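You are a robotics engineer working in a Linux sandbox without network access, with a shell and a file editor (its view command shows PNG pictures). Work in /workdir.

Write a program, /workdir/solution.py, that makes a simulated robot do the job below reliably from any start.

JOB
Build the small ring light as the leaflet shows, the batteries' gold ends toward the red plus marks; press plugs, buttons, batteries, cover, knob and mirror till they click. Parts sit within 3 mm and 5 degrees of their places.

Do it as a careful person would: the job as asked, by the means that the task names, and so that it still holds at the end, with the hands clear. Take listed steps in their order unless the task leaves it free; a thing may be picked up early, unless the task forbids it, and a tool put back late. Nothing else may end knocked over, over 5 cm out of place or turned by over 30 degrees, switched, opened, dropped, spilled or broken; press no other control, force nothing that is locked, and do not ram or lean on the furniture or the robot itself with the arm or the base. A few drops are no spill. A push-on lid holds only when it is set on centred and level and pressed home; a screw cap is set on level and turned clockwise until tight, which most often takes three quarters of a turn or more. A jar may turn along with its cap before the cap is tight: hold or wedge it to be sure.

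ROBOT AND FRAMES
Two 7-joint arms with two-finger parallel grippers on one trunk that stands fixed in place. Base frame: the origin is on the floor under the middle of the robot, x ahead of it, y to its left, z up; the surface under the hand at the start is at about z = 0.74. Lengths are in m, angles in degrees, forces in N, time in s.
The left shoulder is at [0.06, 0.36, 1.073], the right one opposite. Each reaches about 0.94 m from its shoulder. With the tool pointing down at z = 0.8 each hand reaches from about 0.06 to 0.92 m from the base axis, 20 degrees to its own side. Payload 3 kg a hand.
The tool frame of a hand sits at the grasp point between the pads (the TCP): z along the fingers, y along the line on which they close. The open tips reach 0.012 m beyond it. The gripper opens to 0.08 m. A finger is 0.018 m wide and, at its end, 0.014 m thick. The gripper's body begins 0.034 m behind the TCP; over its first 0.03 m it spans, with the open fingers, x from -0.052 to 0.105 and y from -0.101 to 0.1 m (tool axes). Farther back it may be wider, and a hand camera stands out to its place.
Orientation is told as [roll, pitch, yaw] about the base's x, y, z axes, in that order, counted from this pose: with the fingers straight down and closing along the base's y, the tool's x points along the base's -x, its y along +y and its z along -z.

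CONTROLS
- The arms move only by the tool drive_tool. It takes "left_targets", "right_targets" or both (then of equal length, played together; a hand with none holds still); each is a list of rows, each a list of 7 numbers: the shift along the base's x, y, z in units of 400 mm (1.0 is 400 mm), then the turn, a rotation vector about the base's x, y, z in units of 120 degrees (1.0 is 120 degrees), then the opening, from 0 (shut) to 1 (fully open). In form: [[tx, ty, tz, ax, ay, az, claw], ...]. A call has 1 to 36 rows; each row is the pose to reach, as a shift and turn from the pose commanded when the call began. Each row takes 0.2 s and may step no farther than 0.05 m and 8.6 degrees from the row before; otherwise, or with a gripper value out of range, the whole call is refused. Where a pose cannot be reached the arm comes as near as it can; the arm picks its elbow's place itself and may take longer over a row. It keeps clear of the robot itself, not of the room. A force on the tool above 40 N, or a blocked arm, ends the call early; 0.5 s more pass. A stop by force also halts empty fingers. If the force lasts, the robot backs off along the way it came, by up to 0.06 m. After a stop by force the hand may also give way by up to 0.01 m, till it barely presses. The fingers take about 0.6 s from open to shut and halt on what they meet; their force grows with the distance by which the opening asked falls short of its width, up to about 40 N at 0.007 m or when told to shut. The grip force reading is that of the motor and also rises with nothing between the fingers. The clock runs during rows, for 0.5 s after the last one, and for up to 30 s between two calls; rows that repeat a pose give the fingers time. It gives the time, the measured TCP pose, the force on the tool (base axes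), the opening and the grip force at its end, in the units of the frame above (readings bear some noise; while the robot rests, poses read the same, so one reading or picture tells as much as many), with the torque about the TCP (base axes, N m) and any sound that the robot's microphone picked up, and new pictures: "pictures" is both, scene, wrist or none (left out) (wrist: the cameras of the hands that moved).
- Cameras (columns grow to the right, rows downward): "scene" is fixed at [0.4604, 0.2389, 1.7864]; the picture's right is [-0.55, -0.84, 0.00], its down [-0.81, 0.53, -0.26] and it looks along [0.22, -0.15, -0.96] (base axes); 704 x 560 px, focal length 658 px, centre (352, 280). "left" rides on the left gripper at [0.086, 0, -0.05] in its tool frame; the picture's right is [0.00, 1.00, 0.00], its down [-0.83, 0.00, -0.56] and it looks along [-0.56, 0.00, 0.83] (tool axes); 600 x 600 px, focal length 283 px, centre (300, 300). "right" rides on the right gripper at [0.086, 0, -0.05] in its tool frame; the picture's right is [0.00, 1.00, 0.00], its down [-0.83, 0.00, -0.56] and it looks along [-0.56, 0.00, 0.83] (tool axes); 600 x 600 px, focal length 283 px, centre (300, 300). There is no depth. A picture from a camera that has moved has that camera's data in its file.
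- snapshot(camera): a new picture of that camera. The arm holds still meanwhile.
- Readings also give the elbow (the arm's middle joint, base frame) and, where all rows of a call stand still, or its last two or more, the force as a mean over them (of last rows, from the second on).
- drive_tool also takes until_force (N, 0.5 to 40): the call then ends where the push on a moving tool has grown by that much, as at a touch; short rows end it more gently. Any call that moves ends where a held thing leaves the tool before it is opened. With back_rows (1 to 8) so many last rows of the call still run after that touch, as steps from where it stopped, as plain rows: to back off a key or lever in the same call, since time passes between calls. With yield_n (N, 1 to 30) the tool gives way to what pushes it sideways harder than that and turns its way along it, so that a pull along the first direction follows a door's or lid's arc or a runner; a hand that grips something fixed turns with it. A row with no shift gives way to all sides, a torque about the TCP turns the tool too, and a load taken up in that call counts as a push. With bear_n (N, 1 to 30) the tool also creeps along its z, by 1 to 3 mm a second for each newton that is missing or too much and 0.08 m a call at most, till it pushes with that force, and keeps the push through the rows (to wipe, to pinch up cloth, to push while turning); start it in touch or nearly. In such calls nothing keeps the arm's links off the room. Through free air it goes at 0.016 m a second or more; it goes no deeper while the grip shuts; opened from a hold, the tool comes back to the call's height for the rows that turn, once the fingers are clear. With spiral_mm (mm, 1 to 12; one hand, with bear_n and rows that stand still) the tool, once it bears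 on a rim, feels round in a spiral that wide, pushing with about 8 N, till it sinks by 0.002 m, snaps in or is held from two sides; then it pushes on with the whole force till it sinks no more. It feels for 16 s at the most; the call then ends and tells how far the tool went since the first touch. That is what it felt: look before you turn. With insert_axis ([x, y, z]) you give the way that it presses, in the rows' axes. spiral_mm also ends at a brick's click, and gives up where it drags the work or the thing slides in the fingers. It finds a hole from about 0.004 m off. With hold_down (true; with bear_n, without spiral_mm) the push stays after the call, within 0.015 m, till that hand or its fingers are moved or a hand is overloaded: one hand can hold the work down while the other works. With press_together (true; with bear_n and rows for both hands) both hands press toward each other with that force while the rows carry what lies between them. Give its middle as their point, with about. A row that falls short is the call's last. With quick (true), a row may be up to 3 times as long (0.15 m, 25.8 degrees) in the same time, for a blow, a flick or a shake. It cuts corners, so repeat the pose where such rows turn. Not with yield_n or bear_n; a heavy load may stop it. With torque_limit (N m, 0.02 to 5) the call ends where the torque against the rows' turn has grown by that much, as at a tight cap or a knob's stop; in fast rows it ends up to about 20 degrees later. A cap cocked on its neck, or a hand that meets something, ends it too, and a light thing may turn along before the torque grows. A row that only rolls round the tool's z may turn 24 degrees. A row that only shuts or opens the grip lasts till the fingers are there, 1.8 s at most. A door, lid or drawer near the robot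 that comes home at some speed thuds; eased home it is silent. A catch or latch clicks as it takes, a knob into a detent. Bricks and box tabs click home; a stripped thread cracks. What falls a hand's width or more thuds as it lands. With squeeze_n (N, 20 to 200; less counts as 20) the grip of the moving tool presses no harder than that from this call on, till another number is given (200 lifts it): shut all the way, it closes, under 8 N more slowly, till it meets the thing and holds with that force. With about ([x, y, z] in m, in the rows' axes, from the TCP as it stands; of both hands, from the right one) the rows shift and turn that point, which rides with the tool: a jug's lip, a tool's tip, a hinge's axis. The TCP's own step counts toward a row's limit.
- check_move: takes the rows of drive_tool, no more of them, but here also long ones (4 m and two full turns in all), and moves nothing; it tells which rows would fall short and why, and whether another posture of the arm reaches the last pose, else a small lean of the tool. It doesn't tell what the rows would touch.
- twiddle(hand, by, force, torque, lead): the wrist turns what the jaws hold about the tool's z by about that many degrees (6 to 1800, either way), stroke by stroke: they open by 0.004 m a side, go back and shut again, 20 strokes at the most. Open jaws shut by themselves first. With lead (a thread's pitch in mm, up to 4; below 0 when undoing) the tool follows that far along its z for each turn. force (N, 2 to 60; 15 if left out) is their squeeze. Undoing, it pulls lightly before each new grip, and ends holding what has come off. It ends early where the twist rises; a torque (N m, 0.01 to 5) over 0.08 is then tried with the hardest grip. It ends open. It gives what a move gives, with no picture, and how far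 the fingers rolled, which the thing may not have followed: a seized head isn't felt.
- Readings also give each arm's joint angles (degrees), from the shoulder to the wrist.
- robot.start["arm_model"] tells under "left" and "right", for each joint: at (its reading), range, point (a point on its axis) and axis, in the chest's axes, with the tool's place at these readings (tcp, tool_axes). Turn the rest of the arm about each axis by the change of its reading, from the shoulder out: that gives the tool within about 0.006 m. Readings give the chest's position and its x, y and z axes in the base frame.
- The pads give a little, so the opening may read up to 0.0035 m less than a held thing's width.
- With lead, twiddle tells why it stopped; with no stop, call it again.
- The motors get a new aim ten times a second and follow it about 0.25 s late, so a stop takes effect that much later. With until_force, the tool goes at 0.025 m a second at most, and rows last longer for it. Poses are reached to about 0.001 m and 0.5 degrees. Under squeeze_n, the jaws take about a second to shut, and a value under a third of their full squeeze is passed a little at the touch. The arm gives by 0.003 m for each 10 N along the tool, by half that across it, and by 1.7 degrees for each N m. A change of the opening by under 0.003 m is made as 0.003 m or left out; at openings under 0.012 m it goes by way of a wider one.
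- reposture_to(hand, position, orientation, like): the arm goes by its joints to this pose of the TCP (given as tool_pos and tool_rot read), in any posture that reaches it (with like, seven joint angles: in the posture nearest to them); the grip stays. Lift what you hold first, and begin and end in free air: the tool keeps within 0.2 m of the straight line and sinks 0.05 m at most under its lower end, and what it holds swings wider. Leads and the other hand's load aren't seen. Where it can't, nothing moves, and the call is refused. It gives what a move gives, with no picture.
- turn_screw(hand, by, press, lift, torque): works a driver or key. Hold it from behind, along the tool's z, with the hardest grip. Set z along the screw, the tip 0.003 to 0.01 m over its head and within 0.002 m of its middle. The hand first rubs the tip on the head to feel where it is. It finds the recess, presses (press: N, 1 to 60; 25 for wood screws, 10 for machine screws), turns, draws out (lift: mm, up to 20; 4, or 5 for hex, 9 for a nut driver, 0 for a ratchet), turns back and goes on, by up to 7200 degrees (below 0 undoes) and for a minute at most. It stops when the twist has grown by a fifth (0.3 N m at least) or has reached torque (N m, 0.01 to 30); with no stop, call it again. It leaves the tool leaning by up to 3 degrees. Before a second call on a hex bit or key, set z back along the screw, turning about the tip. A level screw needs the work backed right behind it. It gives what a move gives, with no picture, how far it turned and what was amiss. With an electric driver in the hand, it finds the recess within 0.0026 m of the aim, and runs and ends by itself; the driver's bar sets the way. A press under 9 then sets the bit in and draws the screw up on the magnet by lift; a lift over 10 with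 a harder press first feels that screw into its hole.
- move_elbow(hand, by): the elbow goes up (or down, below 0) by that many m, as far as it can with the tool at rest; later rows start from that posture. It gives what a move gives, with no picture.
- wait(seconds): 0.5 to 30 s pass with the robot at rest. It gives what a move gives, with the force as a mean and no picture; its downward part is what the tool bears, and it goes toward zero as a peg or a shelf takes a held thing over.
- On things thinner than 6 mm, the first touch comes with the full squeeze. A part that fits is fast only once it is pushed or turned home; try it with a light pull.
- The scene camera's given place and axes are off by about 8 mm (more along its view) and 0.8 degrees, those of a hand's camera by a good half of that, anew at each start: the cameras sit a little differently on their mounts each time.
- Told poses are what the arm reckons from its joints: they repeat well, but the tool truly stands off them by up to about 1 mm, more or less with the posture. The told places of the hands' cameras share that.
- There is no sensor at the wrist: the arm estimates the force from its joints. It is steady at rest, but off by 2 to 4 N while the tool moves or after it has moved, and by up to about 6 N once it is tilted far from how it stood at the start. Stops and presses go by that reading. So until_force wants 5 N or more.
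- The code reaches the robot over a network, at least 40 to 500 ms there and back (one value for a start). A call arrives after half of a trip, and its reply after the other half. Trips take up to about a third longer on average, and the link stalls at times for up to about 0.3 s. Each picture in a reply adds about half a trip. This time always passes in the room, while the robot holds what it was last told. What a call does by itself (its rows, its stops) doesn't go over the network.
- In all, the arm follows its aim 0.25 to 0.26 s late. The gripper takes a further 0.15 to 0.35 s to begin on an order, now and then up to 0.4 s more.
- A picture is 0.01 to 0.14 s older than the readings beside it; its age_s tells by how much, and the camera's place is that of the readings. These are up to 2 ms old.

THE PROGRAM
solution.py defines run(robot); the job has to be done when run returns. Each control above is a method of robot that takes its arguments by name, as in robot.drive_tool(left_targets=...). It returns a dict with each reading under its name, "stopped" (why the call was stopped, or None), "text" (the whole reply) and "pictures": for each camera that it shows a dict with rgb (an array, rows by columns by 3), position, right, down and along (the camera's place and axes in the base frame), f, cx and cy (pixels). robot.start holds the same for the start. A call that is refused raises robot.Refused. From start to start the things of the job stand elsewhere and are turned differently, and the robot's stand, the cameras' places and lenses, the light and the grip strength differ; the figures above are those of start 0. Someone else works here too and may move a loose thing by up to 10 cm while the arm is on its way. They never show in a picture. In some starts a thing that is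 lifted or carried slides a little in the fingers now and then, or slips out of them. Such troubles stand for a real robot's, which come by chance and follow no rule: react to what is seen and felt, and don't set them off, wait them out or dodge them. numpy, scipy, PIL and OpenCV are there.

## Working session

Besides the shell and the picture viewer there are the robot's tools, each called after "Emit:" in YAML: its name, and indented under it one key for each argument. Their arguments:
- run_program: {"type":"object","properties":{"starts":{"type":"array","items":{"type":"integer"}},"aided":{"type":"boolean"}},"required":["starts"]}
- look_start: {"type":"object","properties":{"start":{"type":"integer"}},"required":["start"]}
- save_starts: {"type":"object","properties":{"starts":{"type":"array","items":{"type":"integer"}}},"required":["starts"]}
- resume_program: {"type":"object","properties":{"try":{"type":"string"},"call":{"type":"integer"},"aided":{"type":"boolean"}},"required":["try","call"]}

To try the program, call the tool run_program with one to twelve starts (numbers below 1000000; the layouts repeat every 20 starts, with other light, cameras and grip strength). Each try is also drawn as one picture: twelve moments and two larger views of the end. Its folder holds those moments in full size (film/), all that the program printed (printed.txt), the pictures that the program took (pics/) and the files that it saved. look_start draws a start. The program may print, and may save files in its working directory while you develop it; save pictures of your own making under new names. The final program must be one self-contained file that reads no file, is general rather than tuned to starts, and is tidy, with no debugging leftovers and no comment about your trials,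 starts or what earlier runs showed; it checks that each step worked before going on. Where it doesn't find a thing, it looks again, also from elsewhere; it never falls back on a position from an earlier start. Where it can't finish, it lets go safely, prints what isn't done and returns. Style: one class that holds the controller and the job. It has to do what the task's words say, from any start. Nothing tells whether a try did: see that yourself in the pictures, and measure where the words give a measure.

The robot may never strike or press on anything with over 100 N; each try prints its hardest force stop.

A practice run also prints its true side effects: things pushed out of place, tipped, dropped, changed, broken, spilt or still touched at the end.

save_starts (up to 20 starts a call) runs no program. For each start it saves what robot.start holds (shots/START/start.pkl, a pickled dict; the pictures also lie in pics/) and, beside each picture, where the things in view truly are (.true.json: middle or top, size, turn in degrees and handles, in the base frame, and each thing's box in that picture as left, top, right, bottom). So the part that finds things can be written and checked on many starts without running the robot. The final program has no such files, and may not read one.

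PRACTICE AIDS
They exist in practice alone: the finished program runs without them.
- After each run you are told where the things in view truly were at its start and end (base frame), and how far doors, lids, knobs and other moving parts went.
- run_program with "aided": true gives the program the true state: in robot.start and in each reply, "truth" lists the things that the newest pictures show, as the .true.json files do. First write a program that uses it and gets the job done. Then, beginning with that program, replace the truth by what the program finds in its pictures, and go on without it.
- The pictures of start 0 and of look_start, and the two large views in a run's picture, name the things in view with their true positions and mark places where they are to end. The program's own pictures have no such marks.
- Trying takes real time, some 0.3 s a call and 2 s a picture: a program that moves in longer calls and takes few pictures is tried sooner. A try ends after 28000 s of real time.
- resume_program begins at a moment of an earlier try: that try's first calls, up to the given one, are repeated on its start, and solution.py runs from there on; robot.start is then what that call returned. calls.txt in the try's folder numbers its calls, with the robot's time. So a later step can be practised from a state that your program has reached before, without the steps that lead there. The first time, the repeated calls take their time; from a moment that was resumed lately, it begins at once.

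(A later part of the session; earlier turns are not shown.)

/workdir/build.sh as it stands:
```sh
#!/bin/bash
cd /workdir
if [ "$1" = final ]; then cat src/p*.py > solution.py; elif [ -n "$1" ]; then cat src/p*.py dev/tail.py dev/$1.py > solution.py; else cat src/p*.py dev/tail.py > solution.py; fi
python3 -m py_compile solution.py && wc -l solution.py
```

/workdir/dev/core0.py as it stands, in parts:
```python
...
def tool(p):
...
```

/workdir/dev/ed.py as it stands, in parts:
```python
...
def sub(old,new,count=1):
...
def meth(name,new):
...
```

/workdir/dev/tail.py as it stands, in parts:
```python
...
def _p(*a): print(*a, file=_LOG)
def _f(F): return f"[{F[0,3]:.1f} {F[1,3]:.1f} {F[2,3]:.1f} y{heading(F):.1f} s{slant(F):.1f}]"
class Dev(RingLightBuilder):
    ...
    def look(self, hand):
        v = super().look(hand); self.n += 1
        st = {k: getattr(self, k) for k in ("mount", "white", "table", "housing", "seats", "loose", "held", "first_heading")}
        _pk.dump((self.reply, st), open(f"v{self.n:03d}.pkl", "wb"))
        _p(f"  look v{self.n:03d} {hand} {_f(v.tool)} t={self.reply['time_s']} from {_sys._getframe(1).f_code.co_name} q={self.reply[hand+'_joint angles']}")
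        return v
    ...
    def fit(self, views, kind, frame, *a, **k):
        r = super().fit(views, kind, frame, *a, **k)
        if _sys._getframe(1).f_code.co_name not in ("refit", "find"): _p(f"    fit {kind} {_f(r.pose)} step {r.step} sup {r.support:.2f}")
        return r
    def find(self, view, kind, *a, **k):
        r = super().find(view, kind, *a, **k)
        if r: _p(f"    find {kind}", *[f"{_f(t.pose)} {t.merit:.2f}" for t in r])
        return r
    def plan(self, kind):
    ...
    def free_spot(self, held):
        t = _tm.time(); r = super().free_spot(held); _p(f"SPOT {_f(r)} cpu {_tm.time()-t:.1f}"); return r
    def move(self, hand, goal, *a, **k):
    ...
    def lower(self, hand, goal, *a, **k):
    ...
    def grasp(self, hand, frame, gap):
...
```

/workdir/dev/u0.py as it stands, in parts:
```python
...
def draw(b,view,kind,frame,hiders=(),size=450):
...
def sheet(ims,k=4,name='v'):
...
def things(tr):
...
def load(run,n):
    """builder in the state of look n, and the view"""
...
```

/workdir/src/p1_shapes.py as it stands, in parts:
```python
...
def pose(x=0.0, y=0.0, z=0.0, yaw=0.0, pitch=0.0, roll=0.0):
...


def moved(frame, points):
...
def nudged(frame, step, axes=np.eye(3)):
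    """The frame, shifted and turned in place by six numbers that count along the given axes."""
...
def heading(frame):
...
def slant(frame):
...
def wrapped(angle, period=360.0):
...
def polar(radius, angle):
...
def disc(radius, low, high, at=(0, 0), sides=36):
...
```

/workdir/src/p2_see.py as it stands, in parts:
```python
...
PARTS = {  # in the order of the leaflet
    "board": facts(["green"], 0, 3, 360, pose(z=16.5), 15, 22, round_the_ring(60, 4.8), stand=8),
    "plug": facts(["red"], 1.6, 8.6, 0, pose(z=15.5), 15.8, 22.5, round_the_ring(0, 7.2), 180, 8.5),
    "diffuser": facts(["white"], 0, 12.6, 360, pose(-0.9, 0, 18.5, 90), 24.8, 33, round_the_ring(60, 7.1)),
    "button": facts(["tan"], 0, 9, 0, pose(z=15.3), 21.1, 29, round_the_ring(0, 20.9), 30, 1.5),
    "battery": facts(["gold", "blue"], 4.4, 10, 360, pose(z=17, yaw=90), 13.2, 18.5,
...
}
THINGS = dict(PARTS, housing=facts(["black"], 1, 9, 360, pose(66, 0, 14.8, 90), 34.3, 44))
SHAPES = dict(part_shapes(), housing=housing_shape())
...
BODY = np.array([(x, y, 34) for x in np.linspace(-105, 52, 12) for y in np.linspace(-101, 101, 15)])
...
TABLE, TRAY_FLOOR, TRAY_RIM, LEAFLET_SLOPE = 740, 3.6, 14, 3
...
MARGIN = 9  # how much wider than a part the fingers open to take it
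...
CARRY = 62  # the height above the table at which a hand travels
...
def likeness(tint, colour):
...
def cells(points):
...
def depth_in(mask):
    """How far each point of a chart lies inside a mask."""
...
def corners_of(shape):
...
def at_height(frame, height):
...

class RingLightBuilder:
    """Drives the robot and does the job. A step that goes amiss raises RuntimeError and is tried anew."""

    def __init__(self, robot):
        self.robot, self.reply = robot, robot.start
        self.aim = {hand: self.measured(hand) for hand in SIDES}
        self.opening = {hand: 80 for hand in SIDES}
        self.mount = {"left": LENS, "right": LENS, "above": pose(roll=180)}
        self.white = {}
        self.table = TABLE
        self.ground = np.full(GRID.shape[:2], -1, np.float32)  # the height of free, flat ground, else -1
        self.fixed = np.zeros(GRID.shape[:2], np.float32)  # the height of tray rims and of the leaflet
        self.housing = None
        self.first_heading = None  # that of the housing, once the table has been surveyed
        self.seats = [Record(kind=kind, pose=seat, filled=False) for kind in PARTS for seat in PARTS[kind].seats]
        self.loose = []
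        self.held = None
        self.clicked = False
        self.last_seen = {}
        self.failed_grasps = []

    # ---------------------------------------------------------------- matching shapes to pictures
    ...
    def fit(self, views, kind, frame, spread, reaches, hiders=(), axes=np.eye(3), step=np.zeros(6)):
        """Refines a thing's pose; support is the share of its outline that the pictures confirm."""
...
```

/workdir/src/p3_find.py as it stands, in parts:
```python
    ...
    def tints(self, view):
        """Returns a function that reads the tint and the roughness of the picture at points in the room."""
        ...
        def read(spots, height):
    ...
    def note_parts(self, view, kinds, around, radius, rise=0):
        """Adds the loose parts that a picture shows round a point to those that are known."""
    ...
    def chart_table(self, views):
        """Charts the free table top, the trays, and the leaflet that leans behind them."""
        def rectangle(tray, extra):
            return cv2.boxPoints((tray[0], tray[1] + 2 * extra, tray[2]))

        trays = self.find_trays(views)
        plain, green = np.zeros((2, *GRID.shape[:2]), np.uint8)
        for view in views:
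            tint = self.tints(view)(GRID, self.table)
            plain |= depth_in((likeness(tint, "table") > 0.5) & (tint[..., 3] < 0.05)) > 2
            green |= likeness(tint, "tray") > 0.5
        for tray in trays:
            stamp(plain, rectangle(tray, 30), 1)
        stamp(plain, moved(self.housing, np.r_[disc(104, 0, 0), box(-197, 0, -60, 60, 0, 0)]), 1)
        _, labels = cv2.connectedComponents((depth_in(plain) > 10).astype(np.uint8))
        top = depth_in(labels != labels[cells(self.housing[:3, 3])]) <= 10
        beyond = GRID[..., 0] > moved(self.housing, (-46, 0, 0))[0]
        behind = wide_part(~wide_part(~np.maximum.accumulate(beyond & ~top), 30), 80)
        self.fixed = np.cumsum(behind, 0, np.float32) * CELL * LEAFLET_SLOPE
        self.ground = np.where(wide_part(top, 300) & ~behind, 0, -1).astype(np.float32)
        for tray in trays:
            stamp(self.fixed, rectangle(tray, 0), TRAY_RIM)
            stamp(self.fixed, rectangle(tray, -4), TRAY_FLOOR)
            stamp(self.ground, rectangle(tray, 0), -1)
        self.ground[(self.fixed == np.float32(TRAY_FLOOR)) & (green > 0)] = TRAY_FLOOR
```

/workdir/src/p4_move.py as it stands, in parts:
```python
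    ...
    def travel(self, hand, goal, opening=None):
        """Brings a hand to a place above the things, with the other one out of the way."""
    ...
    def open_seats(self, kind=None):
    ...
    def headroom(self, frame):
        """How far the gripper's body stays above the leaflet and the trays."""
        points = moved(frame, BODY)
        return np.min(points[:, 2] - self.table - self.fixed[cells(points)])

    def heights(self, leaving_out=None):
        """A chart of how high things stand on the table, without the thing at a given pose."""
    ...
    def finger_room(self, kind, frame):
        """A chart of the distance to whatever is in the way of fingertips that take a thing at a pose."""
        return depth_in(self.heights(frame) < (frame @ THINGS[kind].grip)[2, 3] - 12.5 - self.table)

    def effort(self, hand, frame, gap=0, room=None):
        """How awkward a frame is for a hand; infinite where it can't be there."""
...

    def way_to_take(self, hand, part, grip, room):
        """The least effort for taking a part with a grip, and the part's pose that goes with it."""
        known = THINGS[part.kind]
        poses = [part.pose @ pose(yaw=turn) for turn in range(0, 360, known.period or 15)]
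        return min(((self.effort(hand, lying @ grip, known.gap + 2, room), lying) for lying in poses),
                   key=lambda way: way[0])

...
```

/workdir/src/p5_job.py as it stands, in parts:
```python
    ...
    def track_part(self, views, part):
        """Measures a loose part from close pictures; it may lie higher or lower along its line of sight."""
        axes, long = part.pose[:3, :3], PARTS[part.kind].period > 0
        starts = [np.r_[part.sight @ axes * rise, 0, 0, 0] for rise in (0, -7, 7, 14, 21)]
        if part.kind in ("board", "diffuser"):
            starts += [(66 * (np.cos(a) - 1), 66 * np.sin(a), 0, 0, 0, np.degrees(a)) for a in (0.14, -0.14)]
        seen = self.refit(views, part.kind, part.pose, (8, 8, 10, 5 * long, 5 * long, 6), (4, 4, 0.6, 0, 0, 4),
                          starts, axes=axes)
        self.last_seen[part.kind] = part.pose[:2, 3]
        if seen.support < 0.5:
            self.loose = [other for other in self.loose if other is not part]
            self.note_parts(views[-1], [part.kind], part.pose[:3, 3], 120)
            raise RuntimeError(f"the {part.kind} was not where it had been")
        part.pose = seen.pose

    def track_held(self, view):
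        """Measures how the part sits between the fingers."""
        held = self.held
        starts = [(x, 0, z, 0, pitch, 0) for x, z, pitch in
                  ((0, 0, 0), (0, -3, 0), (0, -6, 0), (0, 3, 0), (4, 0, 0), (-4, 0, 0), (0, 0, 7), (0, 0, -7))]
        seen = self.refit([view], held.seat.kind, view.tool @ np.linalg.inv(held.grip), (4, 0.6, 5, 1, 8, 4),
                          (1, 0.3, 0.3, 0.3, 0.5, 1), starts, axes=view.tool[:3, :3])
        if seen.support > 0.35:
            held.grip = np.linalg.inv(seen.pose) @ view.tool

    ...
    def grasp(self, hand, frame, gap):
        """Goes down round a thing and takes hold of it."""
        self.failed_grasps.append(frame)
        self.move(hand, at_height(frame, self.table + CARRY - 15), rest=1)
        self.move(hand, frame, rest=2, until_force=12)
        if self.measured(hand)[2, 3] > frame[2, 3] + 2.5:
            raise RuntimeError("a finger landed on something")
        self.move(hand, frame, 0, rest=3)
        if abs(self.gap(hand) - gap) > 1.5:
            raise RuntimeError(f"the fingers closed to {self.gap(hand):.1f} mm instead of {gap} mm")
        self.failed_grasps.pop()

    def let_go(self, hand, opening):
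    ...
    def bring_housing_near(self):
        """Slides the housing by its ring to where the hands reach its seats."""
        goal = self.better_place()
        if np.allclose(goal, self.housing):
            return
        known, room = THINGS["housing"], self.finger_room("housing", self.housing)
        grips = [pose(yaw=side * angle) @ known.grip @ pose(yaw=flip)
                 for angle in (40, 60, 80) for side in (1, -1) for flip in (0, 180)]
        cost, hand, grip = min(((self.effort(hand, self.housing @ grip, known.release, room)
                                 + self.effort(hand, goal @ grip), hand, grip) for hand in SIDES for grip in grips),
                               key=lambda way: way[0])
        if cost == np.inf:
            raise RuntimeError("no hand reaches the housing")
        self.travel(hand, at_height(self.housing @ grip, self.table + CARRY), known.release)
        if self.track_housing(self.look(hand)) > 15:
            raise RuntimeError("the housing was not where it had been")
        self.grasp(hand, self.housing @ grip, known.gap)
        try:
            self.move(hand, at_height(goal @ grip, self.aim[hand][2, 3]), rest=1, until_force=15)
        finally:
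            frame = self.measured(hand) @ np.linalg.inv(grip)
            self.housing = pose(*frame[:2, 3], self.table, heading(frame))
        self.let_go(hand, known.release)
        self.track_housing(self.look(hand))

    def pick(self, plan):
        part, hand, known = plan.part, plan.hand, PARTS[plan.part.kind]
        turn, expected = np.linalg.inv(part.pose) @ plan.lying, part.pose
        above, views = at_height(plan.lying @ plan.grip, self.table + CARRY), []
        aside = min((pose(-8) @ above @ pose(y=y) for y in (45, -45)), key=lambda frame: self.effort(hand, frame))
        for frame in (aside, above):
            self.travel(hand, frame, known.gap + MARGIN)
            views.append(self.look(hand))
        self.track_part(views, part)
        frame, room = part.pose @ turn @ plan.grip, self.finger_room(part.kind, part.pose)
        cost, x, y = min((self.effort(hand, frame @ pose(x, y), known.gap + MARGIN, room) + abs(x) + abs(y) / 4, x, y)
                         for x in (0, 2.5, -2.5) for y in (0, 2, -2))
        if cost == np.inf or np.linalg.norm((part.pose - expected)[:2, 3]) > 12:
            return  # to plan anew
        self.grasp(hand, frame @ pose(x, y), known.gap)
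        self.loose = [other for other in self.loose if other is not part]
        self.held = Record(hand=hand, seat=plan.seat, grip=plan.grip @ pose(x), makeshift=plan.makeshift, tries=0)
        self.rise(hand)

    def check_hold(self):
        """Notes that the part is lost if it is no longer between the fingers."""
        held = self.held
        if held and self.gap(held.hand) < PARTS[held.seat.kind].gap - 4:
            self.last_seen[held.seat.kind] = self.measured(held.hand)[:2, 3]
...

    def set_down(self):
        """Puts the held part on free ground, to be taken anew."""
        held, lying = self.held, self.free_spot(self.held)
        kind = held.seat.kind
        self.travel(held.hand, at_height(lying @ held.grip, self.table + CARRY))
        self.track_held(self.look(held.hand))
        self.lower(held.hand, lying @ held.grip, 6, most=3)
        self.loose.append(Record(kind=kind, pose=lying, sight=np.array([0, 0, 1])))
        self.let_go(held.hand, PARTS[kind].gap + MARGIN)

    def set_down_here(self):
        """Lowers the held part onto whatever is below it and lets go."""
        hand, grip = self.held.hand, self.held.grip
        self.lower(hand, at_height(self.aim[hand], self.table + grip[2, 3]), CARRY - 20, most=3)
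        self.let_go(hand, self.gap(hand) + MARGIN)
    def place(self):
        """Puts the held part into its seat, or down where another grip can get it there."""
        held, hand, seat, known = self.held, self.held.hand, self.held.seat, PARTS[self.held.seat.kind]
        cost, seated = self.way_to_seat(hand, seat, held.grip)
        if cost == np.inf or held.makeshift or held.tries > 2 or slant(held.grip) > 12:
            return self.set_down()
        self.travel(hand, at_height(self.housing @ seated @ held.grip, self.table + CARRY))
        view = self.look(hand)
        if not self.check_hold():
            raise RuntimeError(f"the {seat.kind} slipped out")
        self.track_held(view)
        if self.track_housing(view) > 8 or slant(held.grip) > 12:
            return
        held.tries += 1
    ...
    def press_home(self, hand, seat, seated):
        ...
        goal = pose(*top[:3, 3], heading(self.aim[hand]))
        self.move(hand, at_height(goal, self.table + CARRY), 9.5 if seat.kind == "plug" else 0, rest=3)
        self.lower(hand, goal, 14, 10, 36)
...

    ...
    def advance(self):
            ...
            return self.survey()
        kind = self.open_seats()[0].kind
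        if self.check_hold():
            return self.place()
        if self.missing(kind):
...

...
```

View /workdir/tmp/v.png

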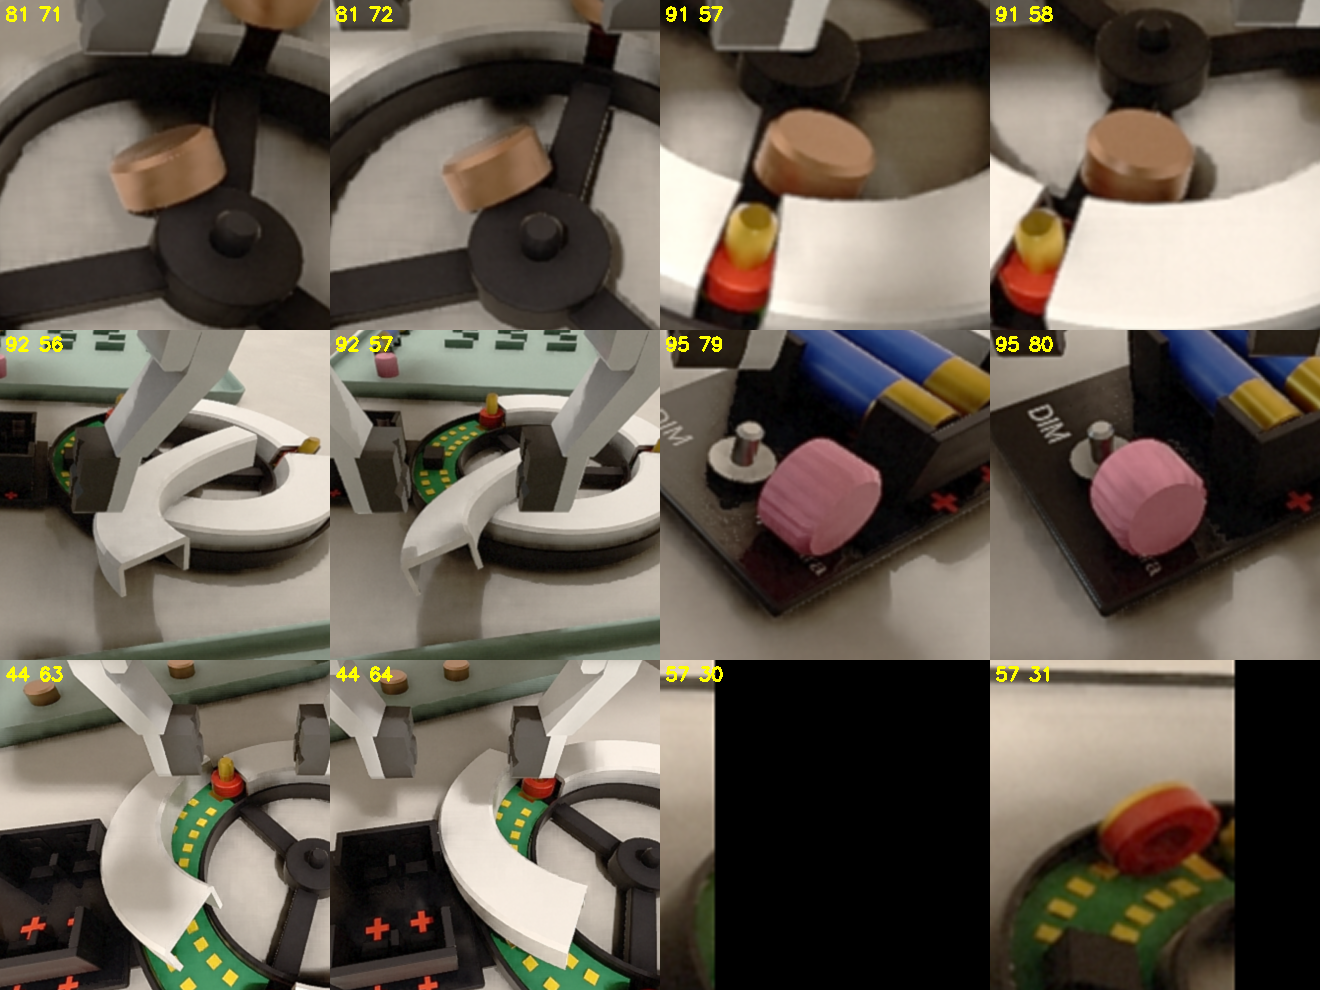

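```bash
cd /workdir/dev; export OMP_NUM_THREADS=1 OPENBLAS_NUM_THREADS=1; cat > z3.py <<'EOF'
from u0 import *
import re
SMALL=("plug","button","knob")
def tumbled(b,views,part):
    kind=part.kind; half=PARTS[kind].high/2; centre=moved(part.pose,(0,0,half))
    tilts=[(0,0),*polar(90 if kind in SMALL else 14,np.arange(0,360,45))]
    frames=[nudged(pose(*centre,heading(part.pose)),np.r_[part.sight*rise,tilt,0])@pose(z=-half) for rise in(-7,0,7,14,21) for tilt in tilts]
    return [b.fit(views,kind,F,(8,8,8,20,20,8),(12,8,5,3,2,1.5),axes=F[:3,:3]) for F in frames]
def faces(b,views,kind,F):
    out=[]
    for v in views:
        cam=(np.linalg.inv(F)@v.tool@b.mount[v.hand])[:3,3]; c=cam[2]/np.linalg.norm(cam)
        z=corners_of(SHAPES[kind])[:,2].max()*(c>0)
        P=moved(F,[disc(r,z,z,sides=6) for r in(1.5,6.5)]); t=np.median(b.tints(v)(P[...,:2],P[...,2]),1)
        out.append(f'c{c:.2f} mid{t[0,:3]} ring{t[1,:3]}')
    return out
def cases_of(run,after=None,limit=2):
    L=open(f'/workdir/runs/{run}/log.txt').read().split('\n'); i0=max(i for i,l in enumerate(L) if l.startswith('DROP')); out=[]
    for i,l in enumerate(L):
        if i>i0 and 'in track_part' in l:
            ns=[int(x.split()[1][1:]) for x in L[:i] if x.startswith('  look')][-2:]; b,v=load(run,ns[1]); k=l.split()[1]
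            part=min((p for p in b.loose if p.kind==k),key=lambda p:np.linalg.norm((p.pose-v.tool)[:2,3]))
            if np.linalg.norm((part.pose-b.housing)[:2,3])<170: out.append((run,ns,part))
    return out[:limit]
if __name__=='__main__':
  ims=[]
  for run in ['021_start81','021_start91','021_start92','021_start95','021_start44','021_start57','018_start81','018_start91']:
    for run,ns,part in cases_of(run,limit=2 if run[2]=='1' else 1):
        b,v=load(run,ns[0]); views=[v,load(run,ns[1])[1]]; t=time.time(); fits=sorted(tumbled(b,views,part),key=lambda f:-f.support); w=fits[0]; k=part.kind
        print(run,ns,k,'centre',moved(w.pose,(0,0,PARTS[k].high/2)),'up',w.pose[:3,2],' '.join(f'{f.support:.2f}/{slant(f.pose):.0f}' for f in fits[:5]),f'{time.time()-t:.1f}s')
        if k in SMALL: print('     ',*faces(b,views,k,w.pose))
        ims.append(draw(b,views[1],k,w.pose,size=270))
  sheet(ims,5)
EOF
python3 z3.py
```

```text
021_start81 [71, 72] button centre [580.55  57.12 750.54] up [0.71 0.07 0.7 ] 0.74/45 0.64/120 0.63/107 0.62/107 0.61/60 2.1s
      c0.31 mid[ 0.33 -0.4  -1.11] ring[ 0.35 -0.35 -1.08] c0.23 mid[ 0.17 -0.11 -0.58] ring[ 0.2  -0.18 -0.54]
021_start81 [76, 77] button centre [580.54  57.23 750.46] up [0.71 0.07 0.7 ] 0.91/46 0.76/46 0.69/107 0.68/107 0.68/107 2.8s
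      c0.31 mid[ 0.3  -0.39 -0.92] ring[ 0.37 -0.36 -0.91] c0.23 mid[ 0.17 -0.12 -0.58] ring[ 0.19 -0.19 -0.53]
021_start91 [57, 58] button centre [536.06  13.14 754.73] up [ 0.18 -0.28  0.94] 0.73/19 0.72/18 0.71/20 0.69/18 0.68/18 2.5s
      c0.46 mid[ 0.32 -0.28 -0.45] ring[ 0.32 -0.28 -0.46] c0.56 mid[ 0.33 -0.34 -0.54] ring[ 0.34 -0.32 -0.54]
021_start91 [59, 60] button centre [536.15  13.47 754.43] up [ 0.11 -0.25  0.96] 0.89/16 0.88/16 0.88/16 0.88/16 0.67/81 2.5s
      c0.52 mid[ 0.32 -0.29 -0.47] ring[ 0.32 -0.28 -0.47] c0.57 mid[ 0.32 -0.29 -0.5 ] ring[ 0.32 -0.29 -0.5 ]
021_start92 [56, 57] diffuser centre [531.23   5.56 762.36] up [-0.33  0.22  0.92] 0.77/23 0.72/23 0.34/4 0.32/12 0.32/16 8.6s
021_start92 [59, 60] diffuser centre [530.28   6.53 761.15] up [-0.32  0.22  0.92] 0.77/23 0.55/22 0.33/14 0.32/13 0.32/15 8.2s
021_start95 [79, 80] knob centre [488.62 -34.94 755.28] up [-0.02 -0.99  0.11] 0.98/84 0.97/84 0.97/84 0.97/84 0.96/84 2.5s
      c0.49 mid[ 0.53  0.12 -0.46] ring[ 0.56  0.14 -0.49] c0.71 mid[ 0.64  0.16 -0.56] ring[ 0.66  0.16 -0.56]
021_start95 [82, 83] knob centre [488.69 -34.66 755.04] up [-0.03 -0.99  0.11] 0.92/84 0.91/84 0.91/84 0.90/84 0.90/84 2.4s
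      c0.49 mid[ 0.54  0.13 -0.46] ring[ 0.56  0.13 -0.47] c0.72 mid[ 0.64  0.17 -0.51] ring[ 0.65  0.16 -0.51]
021_start44 [63, 64] diffuser centre [678.13  69.29 755.37] up [ 0.14 -0.2   0.97] 0.84/14 0.84/14 0.84/14 0.83/14 0.83/14 9.2s
021_start44 [66, 67] diffuser centre [678.05  69.32 755.56] up [ 0.13 -0.2   0.97] 0.88/14 0.88/14 0.87/14 0.87/14 0.87/14 9.9s
021_start57 [33, 34] plug centre [778.01 151.09 755.69] up [ 1.   -0.05  0.02] 0.92/89 0.90/89 0.90/89 0.90/89 0.83/91 3.1s
      c-0.68 mid[ 1.79 -0.11 -1.33] ring[ 1.3  -0.95 -0.76] c-0.41 mid[ 1.79 -0.62 -0.63] ring[ 0.85 -0.68 -1.  ]
021_start57 [36, 37] plug centre [777.48 151.37 756.31] up [ 1.   -0.04  0.02] 0.91/89 0.89/89 0.89/89 0.88/89 0.88/89 3.1s
      c-0.68 mid[ 1.77 -0.09 -1.21] ring[ 1.2  -0.92 -0.76] c-0.41 mid[ 1.76 -0.51 -0.6 ] ring[ 1.02 -0.73 -0.99]
018_start81 [66, 67] button centre [599.87  61.48 752.67] up [-0.49  0.67  0.56] 0.78/56 0.77/66 0.76/116 0.76/56 0.75/67 2.5s
      c0.93 mid[ 0.88 -0.59 -1.5 ] ring[ 0.33 -0.32 -0.49] c0.76 mid[ 1.04 -0.56 -1.71] ring[ 0.38 -0.55 -0.78]
018_start91 [39, 40] plug centre [526.31  98.33 747.89] up [-0.    1.    0.02] 0.68/89 0.60/87 0.53/104 0.50/107 0.48/80 2.4s
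      c-0.63 mid[ 1.9  -0.02 -1.35] ring[ 0.28 -1.43 -0.49] c-0.56 mid[ 1.59  0.06 -1.76] ring[ 0.29 -1.57 -0.64]
```

View /workdir/tmp/v.png

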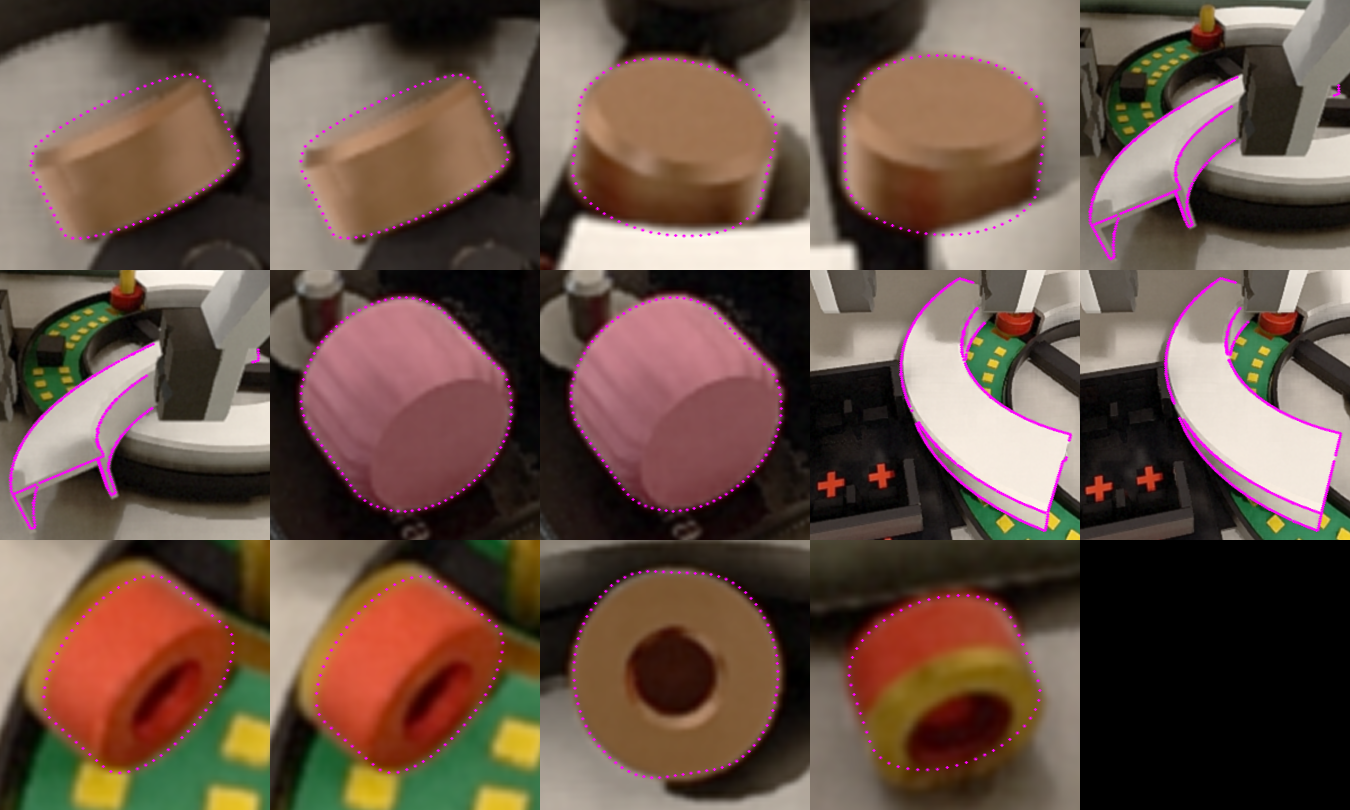

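```bash
cd /workdir/dev; cat > e14.py <<'EOF'
from ed import *
sub('''THINGS = dict(PARTS,''','''TUMBLERS = ("plug", "button", "knob")  # the parts that can be stood up again when they have fallen over
THINGS = dict(PARTS,''')
sub('''class RingLightBuilder:''','''def level_poses(kind, frame):
    """The level poses that may stand for a thing when a level hand is to take it.

    A round part on its side is taken deeper, and with its top toward the hand's camera.
    """
    known, (x, y, _) = THINGS[kind], frame[:3, 2]
    yaws = heading(frame) + np.arange(0, 360, known.period or 15)
    if kind in TUMBLERS and np.hypot(x, y) > 0.6:
        yaws = [np.degrees(np.arctan2(-y, -x))]
    base = moved(frame, (0, 0, known.high / 2)) - (0, 0, known.high / 2 + 4 * (x * x + y * y))
    return [pose(*base, yaw) for yaw in yaws]


def leaning_grip(part, grip, frame):
    """The grip on a part that a hand at a frame has taken askew.

    The hand can't lean enough to undo a large tilt; such a part is let go where it topples upright.
    """
    x, _, z = moved(pose(yaw=-heading(frame)), part.pose[:3, 2])
    tilt = wrapped(np.degrees(np.arctan2(-x, z)) - 90) + 90
    lean, depth = np.interp(tilt, (-25, 25, 90, 180), (-25, 25, 50, 72)), grip[2, 3] - PARTS[part.kind].high / 2
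    grip = grip @ pose(z=-depth, pitch=lean) @ pose(z=depth)
    return pose(z=max(9 - moved(grip, BODY)[:, 2].min(), 0)) @ grip


class RingLightBuilder:''')
sub('''        self.housing = None
        self.first_heading''','''        self.tops = self.fixed  # the same, with what else the gripper's body has to stay above
        self.housing = None
        self.first_heading''')
sub('''        self.last_seen = {}
''','''        self.last_seen = {}
        self.fallen = set()  # the kinds of which a part has slipped out of the fingers
''')
sub('''        self.ground[(self.fixed == np.float32(TRAY_FLOOR)) & (green > 0)] = TRAY_FLOOR
''','''        self.ground[(self.fixed == np.float32(TRAY_FLOOR)) & (green > 0)] = TRAY_FLOOR
        self.tops = self.fixed
''')
meth('rise','''
    def above(self, frame):
        """The frame at the height at which a hand travels; a leaning hand needs more."""
        return at_height(frame, self.table + CARRY + slant(frame) / 3)

    def rise(self, hand):
        if self.aim[hand][2, 3] < self.above(self.aim[hand])[2, 3] - 5:
            self.move(hand, self.above(self.aim[hand]))
''')
sub('''stays above the leaflet and the trays."""''','''stays above the leaflet, the trays and the things."""''')
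sub('self.table - self.fixed[cells(points)])','self.table - self.tops[cells(points)])')
sub('''        return depth_in(self.heights(frame) < (frame @ THINGS[kind].grip)[2, 3] - 12.5 - self.table)''',
'''        tips = (level_poses(kind, frame)[0] @ THINGS[kind].grip)[2, 3] - 12
        return depth_in(self.heights(frame) < tips - 0.5 - self.table)''')
meth('way_to_take','''
    def way_to_take(self, hand, part, grip, room):
        """The least effort for taking a part with a grip, and the part's level pose that goes with it."""
        return min(((self.effort(hand, lying @ grip, PARTS[part.kind].gap + 2, room), lying)
                    for lying in level_poses(part.kind, part.pose)), key=lambda way: way[0])
''')
sub('''        self.last_seen[part.kind] = part.pose[:2, 3]
        if seen.support < 0.5:
            self.loose = [other for other in self.loose if other is not part]
            self.note_parts(views[-1], [part.kind], part.pose[:3, 3], 120)
''','''        if part.kind in self.fallen:
            seen = self.refit_fallen(views, part, seen)
        self.last_seen[part.kind] = part.pose[:2, 3]
        if seen.support < 0.5:
            self.loose = [other for other in self.loose if other is not part]
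''')
sub('''    def track_held(self, view):''','''    def refit_fallen(self, views, part, seen):
        """Improves on a fit where a part lies askew on other things, on its side or upside down."""
        kind, half = part.kind, PARTS[part.kind].high / 2
        if seen.support < 0.8:
            centre = pose(*moved(part.pose, (0, 0, half)), heading(part.pose))
            tilts = [(0, 0), *polar(90 if kind in TUMBLERS else 14, np.arange(0, 360, 45))]
            frames = [nudged(centre, np.r_[part.sight * rise, tilt, 0]) @ pose(z=-half)
                      for rise in (-7, 0, 7, 14, 21) for tilt in tilts]
            best = max((self.fit(views, kind, frame, (8, 8, 8, 20, 20, 8), (12, 8, 5, 3, 2, 1.5), axes=frame[:3, :3])
                        for frame in frames), key=lambda fit: fit.support)
            seen = best if best.support > max(seen.support + 0.08, 0.6) else seen
        if kind in TUMBLERS and sum(self.wrong_way_up(view, seen) for view in views) > 0:
            seen.pose = seen.pose @ pose(z=2 * half, roll=180)
        return seen

    def wrong_way_up(self, view, part):
        """How much a picture speaks for a round part's top and underside having been mistaken."""
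        sight = (np.linalg.inv(part.pose) @ view.tool @ self.mount[view.hand])[:3, 3]
        facing = sight[2] / np.linalg.norm(sight)
        level = PARTS[part.kind].high * (facing > 0)
        points = moved(part.pose, [disc(radius, level, level, sides=6) for radius in (1.5, 6.5)])
        middle, ring = np.median(self.tints(view)(points[..., :2], points[..., 2]), 1)
        underside = likeness(ring, "gold") > 0.5 if part.kind == "plug" else middle[2] < ring[2] - 0.4
        return facing if underside else -facing

    def track_held(self, view):''')
sub('''        self.move(hand, at_height(frame, self.table + CARRY - 15), rest=1)
''','''        self.move(hand, at_height(frame, max(self.table + CARRY - 15, frame[2, 3] + 18)), rest=1)
''')
sub('self.travel(hand, at_height(self.housing @ grip, self.table + CARRY), known.release)','self.travel(hand, self.above(self.housing @ grip), known.release)')
meth('pick','''
    def pick(self, plan):
        """Looks at a part from close by and takes it, unless it lies otherwise than the plan had it."""
        part, hand, known = plan.part, plan.hand, PARTS[plan.part.kind]
        above, views = self.above(plan.lying @ plan.grip), []
        aside = min((pose(-8) @ above @ pose(y=y) for y in (45, -45)), key=lambda frame: self.effort(hand, frame))
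        for frame in (aside, above):
            self.travel(hand, frame, known.gap + MARGIN)
            views.append(self.look(hand))
        self.track_part(views, part)
        lying = max(level_poses(part.kind, part.pose), key=lambda frame: frame[:3, 0] @ plan.lying[:3, 0])
        frame, room = lying @ plan.grip, self.finger_room(part.kind, part.pose)
        cost, x, y = min((self.effort(hand, frame @ pose(x, y), known.gap + MARGIN, room) + abs(x) + abs(y) / 4, x, y)
                         for x in (0, 2.5, -2.5) for y in (0, 2, -2))
        shift, turn = (lying - plan.lying)[:3, 3], wrapped(heading(lying) - heading(plan.lying))
        if cost == np.inf or np.linalg.norm(shift * (1, 1, 3)) > 12 or abs(turn) > 25:
            return
        self.grasp(hand, frame @ pose(x, y), known.gap)
        self.loose = [other for other in self.loose if other is not part]
        self.held = Record(hand=hand, seat=plan.seat, grip=leaning_grip(part, plan.grip @ pose(x), frame),
                           makeshift=plan.makeshift, tries=0)
        self.rise(hand)
''')
sub('''            self.held = None
        return self.held is not None''','''            self.fallen.add(held.seat.kind)
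            self.held = None
        return self.held is not None''')
meth('set_down','''
    def set_down(self):
        """Puts the held part on free ground, to be taken anew; one that topples has to be found again."""
        held, lying = self.held, self.free_spot(self.held)
        kind, topples = held.seat.kind, held.seat.kind in TUMBLERS and slant(held.grip) > 25
        self.travel(held.hand, self.above(lying @ held.grip))
        if not topples:
            self.track_held(self.look(held.hand))
        self.lower(held.hand, lying @ held.grip, 6, most=3)
        self.last_seen[kind] = lying[:2, 3]
        if not topples:
            self.loose.append(Record(kind=kind, pose=lying, sight=np.array([0, 0, 1])))
        self.let_go(held.hand, PARTS[kind].gap + MARGIN)
''')
sub('self.travel(hand, at_height(self.housing @ seated @ held.grip, self.table + CARRY))','self.travel(hand, self.above(self.housing @ seated @ held.grip))')
sub('self.move(hand, at_height(goal, self.table + CARRY), 9.5','self.move(hand, self.above(goal), 9.5')
sub('''        kind = self.open_seats()[0].kind
        if self.check_hold():''','''        kind = self.open_seats()[0].kind
        self.tops = np.maximum(self.fixed, self.heights() - 4)
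        if self.check_hold():''')
EOF
python3 e14.py; cd ..; python3 - <<'EOF'
s=open('dev/tail.py').read()
s=s.replace('''"held", "first_heading")''','''"held", "first_heading", "fallen")''')
s=s.replace('''not in ("refit", "find")''','''not in ("refit", "find", "<genexpr>")''')
s=s.replace('''    def find(self,''','''    def refit_fallen(self, *a):
        r = super().refit_fallen(*a); _p(f"    FALLEN {_f(r.pose)} up {r.pose[:3,2]} sup {r.support:.2f}"); return r
    def find(self,''')
s=s.replace('''_p(f"SPOT {_f(r)} cpu''','''_p(f"SPOT {_f(r)} hand {_f(r @ held.grip)} cpu''')
open('dev/tail.py','w').write(s)
EOF
./build.sh drop; cat dev/u14.py | head -30; for s in 81 91 92 95 44 57; do echo $s; grep -n "drive_tool" runs/021_start$s/calls.txt | head -1 | cut -c1-200; done; head -5 runs/021_start81/calls.txt | cut -c1-200
```

```text
1316 solution.py
exec(open('u0.py').read())
ims=[]
for s in S9:
    b=setup(s); b.__dict__.update(pickle.load(open(f'../tmp/state{s}.pkl','rb'))); b.first_heading=heading(b.housing); t=time.time(); o=[]
    im=np.zeros((*GRID.shape[:2],3),np.uint8); im[b.ground==0]=(200,200,200); im[b.ground>0]=(100,200,100); im[b.fixed>4]=(0,0,120); im[b.fixed>50]=(0,0,250); im[b.heights()>b.fixed]=(255,0,0)
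    for step in range(40):
        if not b.open_seats(): break
        k=b.open_seats()[0].kind; H=b.better_place()
        if not np.allclose(H,b.housing):
            o.append(f'SL{(H-b.housing)[:2,3].round().astype(int)}{wrapped(heading(H)-heading(b.housing)):.0f}'); b.housing=H
            for _,pc in SHAPES['housing']: stamp(im,moved(H,pc),(255,0,255))
        try:
            p=b.plan(k); b.loose=[q for q in b.loose if q is not p.part]; o.append(f'{k[:3]}{p.hand[0].upper()}{p.cost:.0f}')
            if p.makeshift or b.way_to_seat(p.hand,p.seat,p.grip)[0]==np.inf:
                F=b.free_spot(Record(hand=p.hand,seat=p.seat,grip=p.grip)); b.loose.append(Record(kind=k,pose=F)); o[-1]+='>'
                for _,pc in SHAPES[k]: stamp(im,moved(F,pc),(0,160,255))
            else: p.seat.filled=True
        except (RuntimeError,ValueError) as e: o.append(k[:3]+'XX'); break
    print(s,*o,round(time.time()-t))
    ims.append(cv2.resize(im[::-1,::-1][100:400,50:750],None,fx=.7,fy=.7,interpolation=3))
sheet(ims,3)
81
1:1 1.4 s drive_tool
91
1:1 0.9 s drive_tool
92
1:1 1.0 s drive_tool
95
1:1 1.3 s drive_tool
44
1:1 1.4 s drive_tool
57
1:1 1.0 s drive_tool
1 1.4 s drive_tool
2 3.1 s reposture_to
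3 4.5 s drive_tool
4 5.4 s drive_tool
5 10.2 s drive_tool
```

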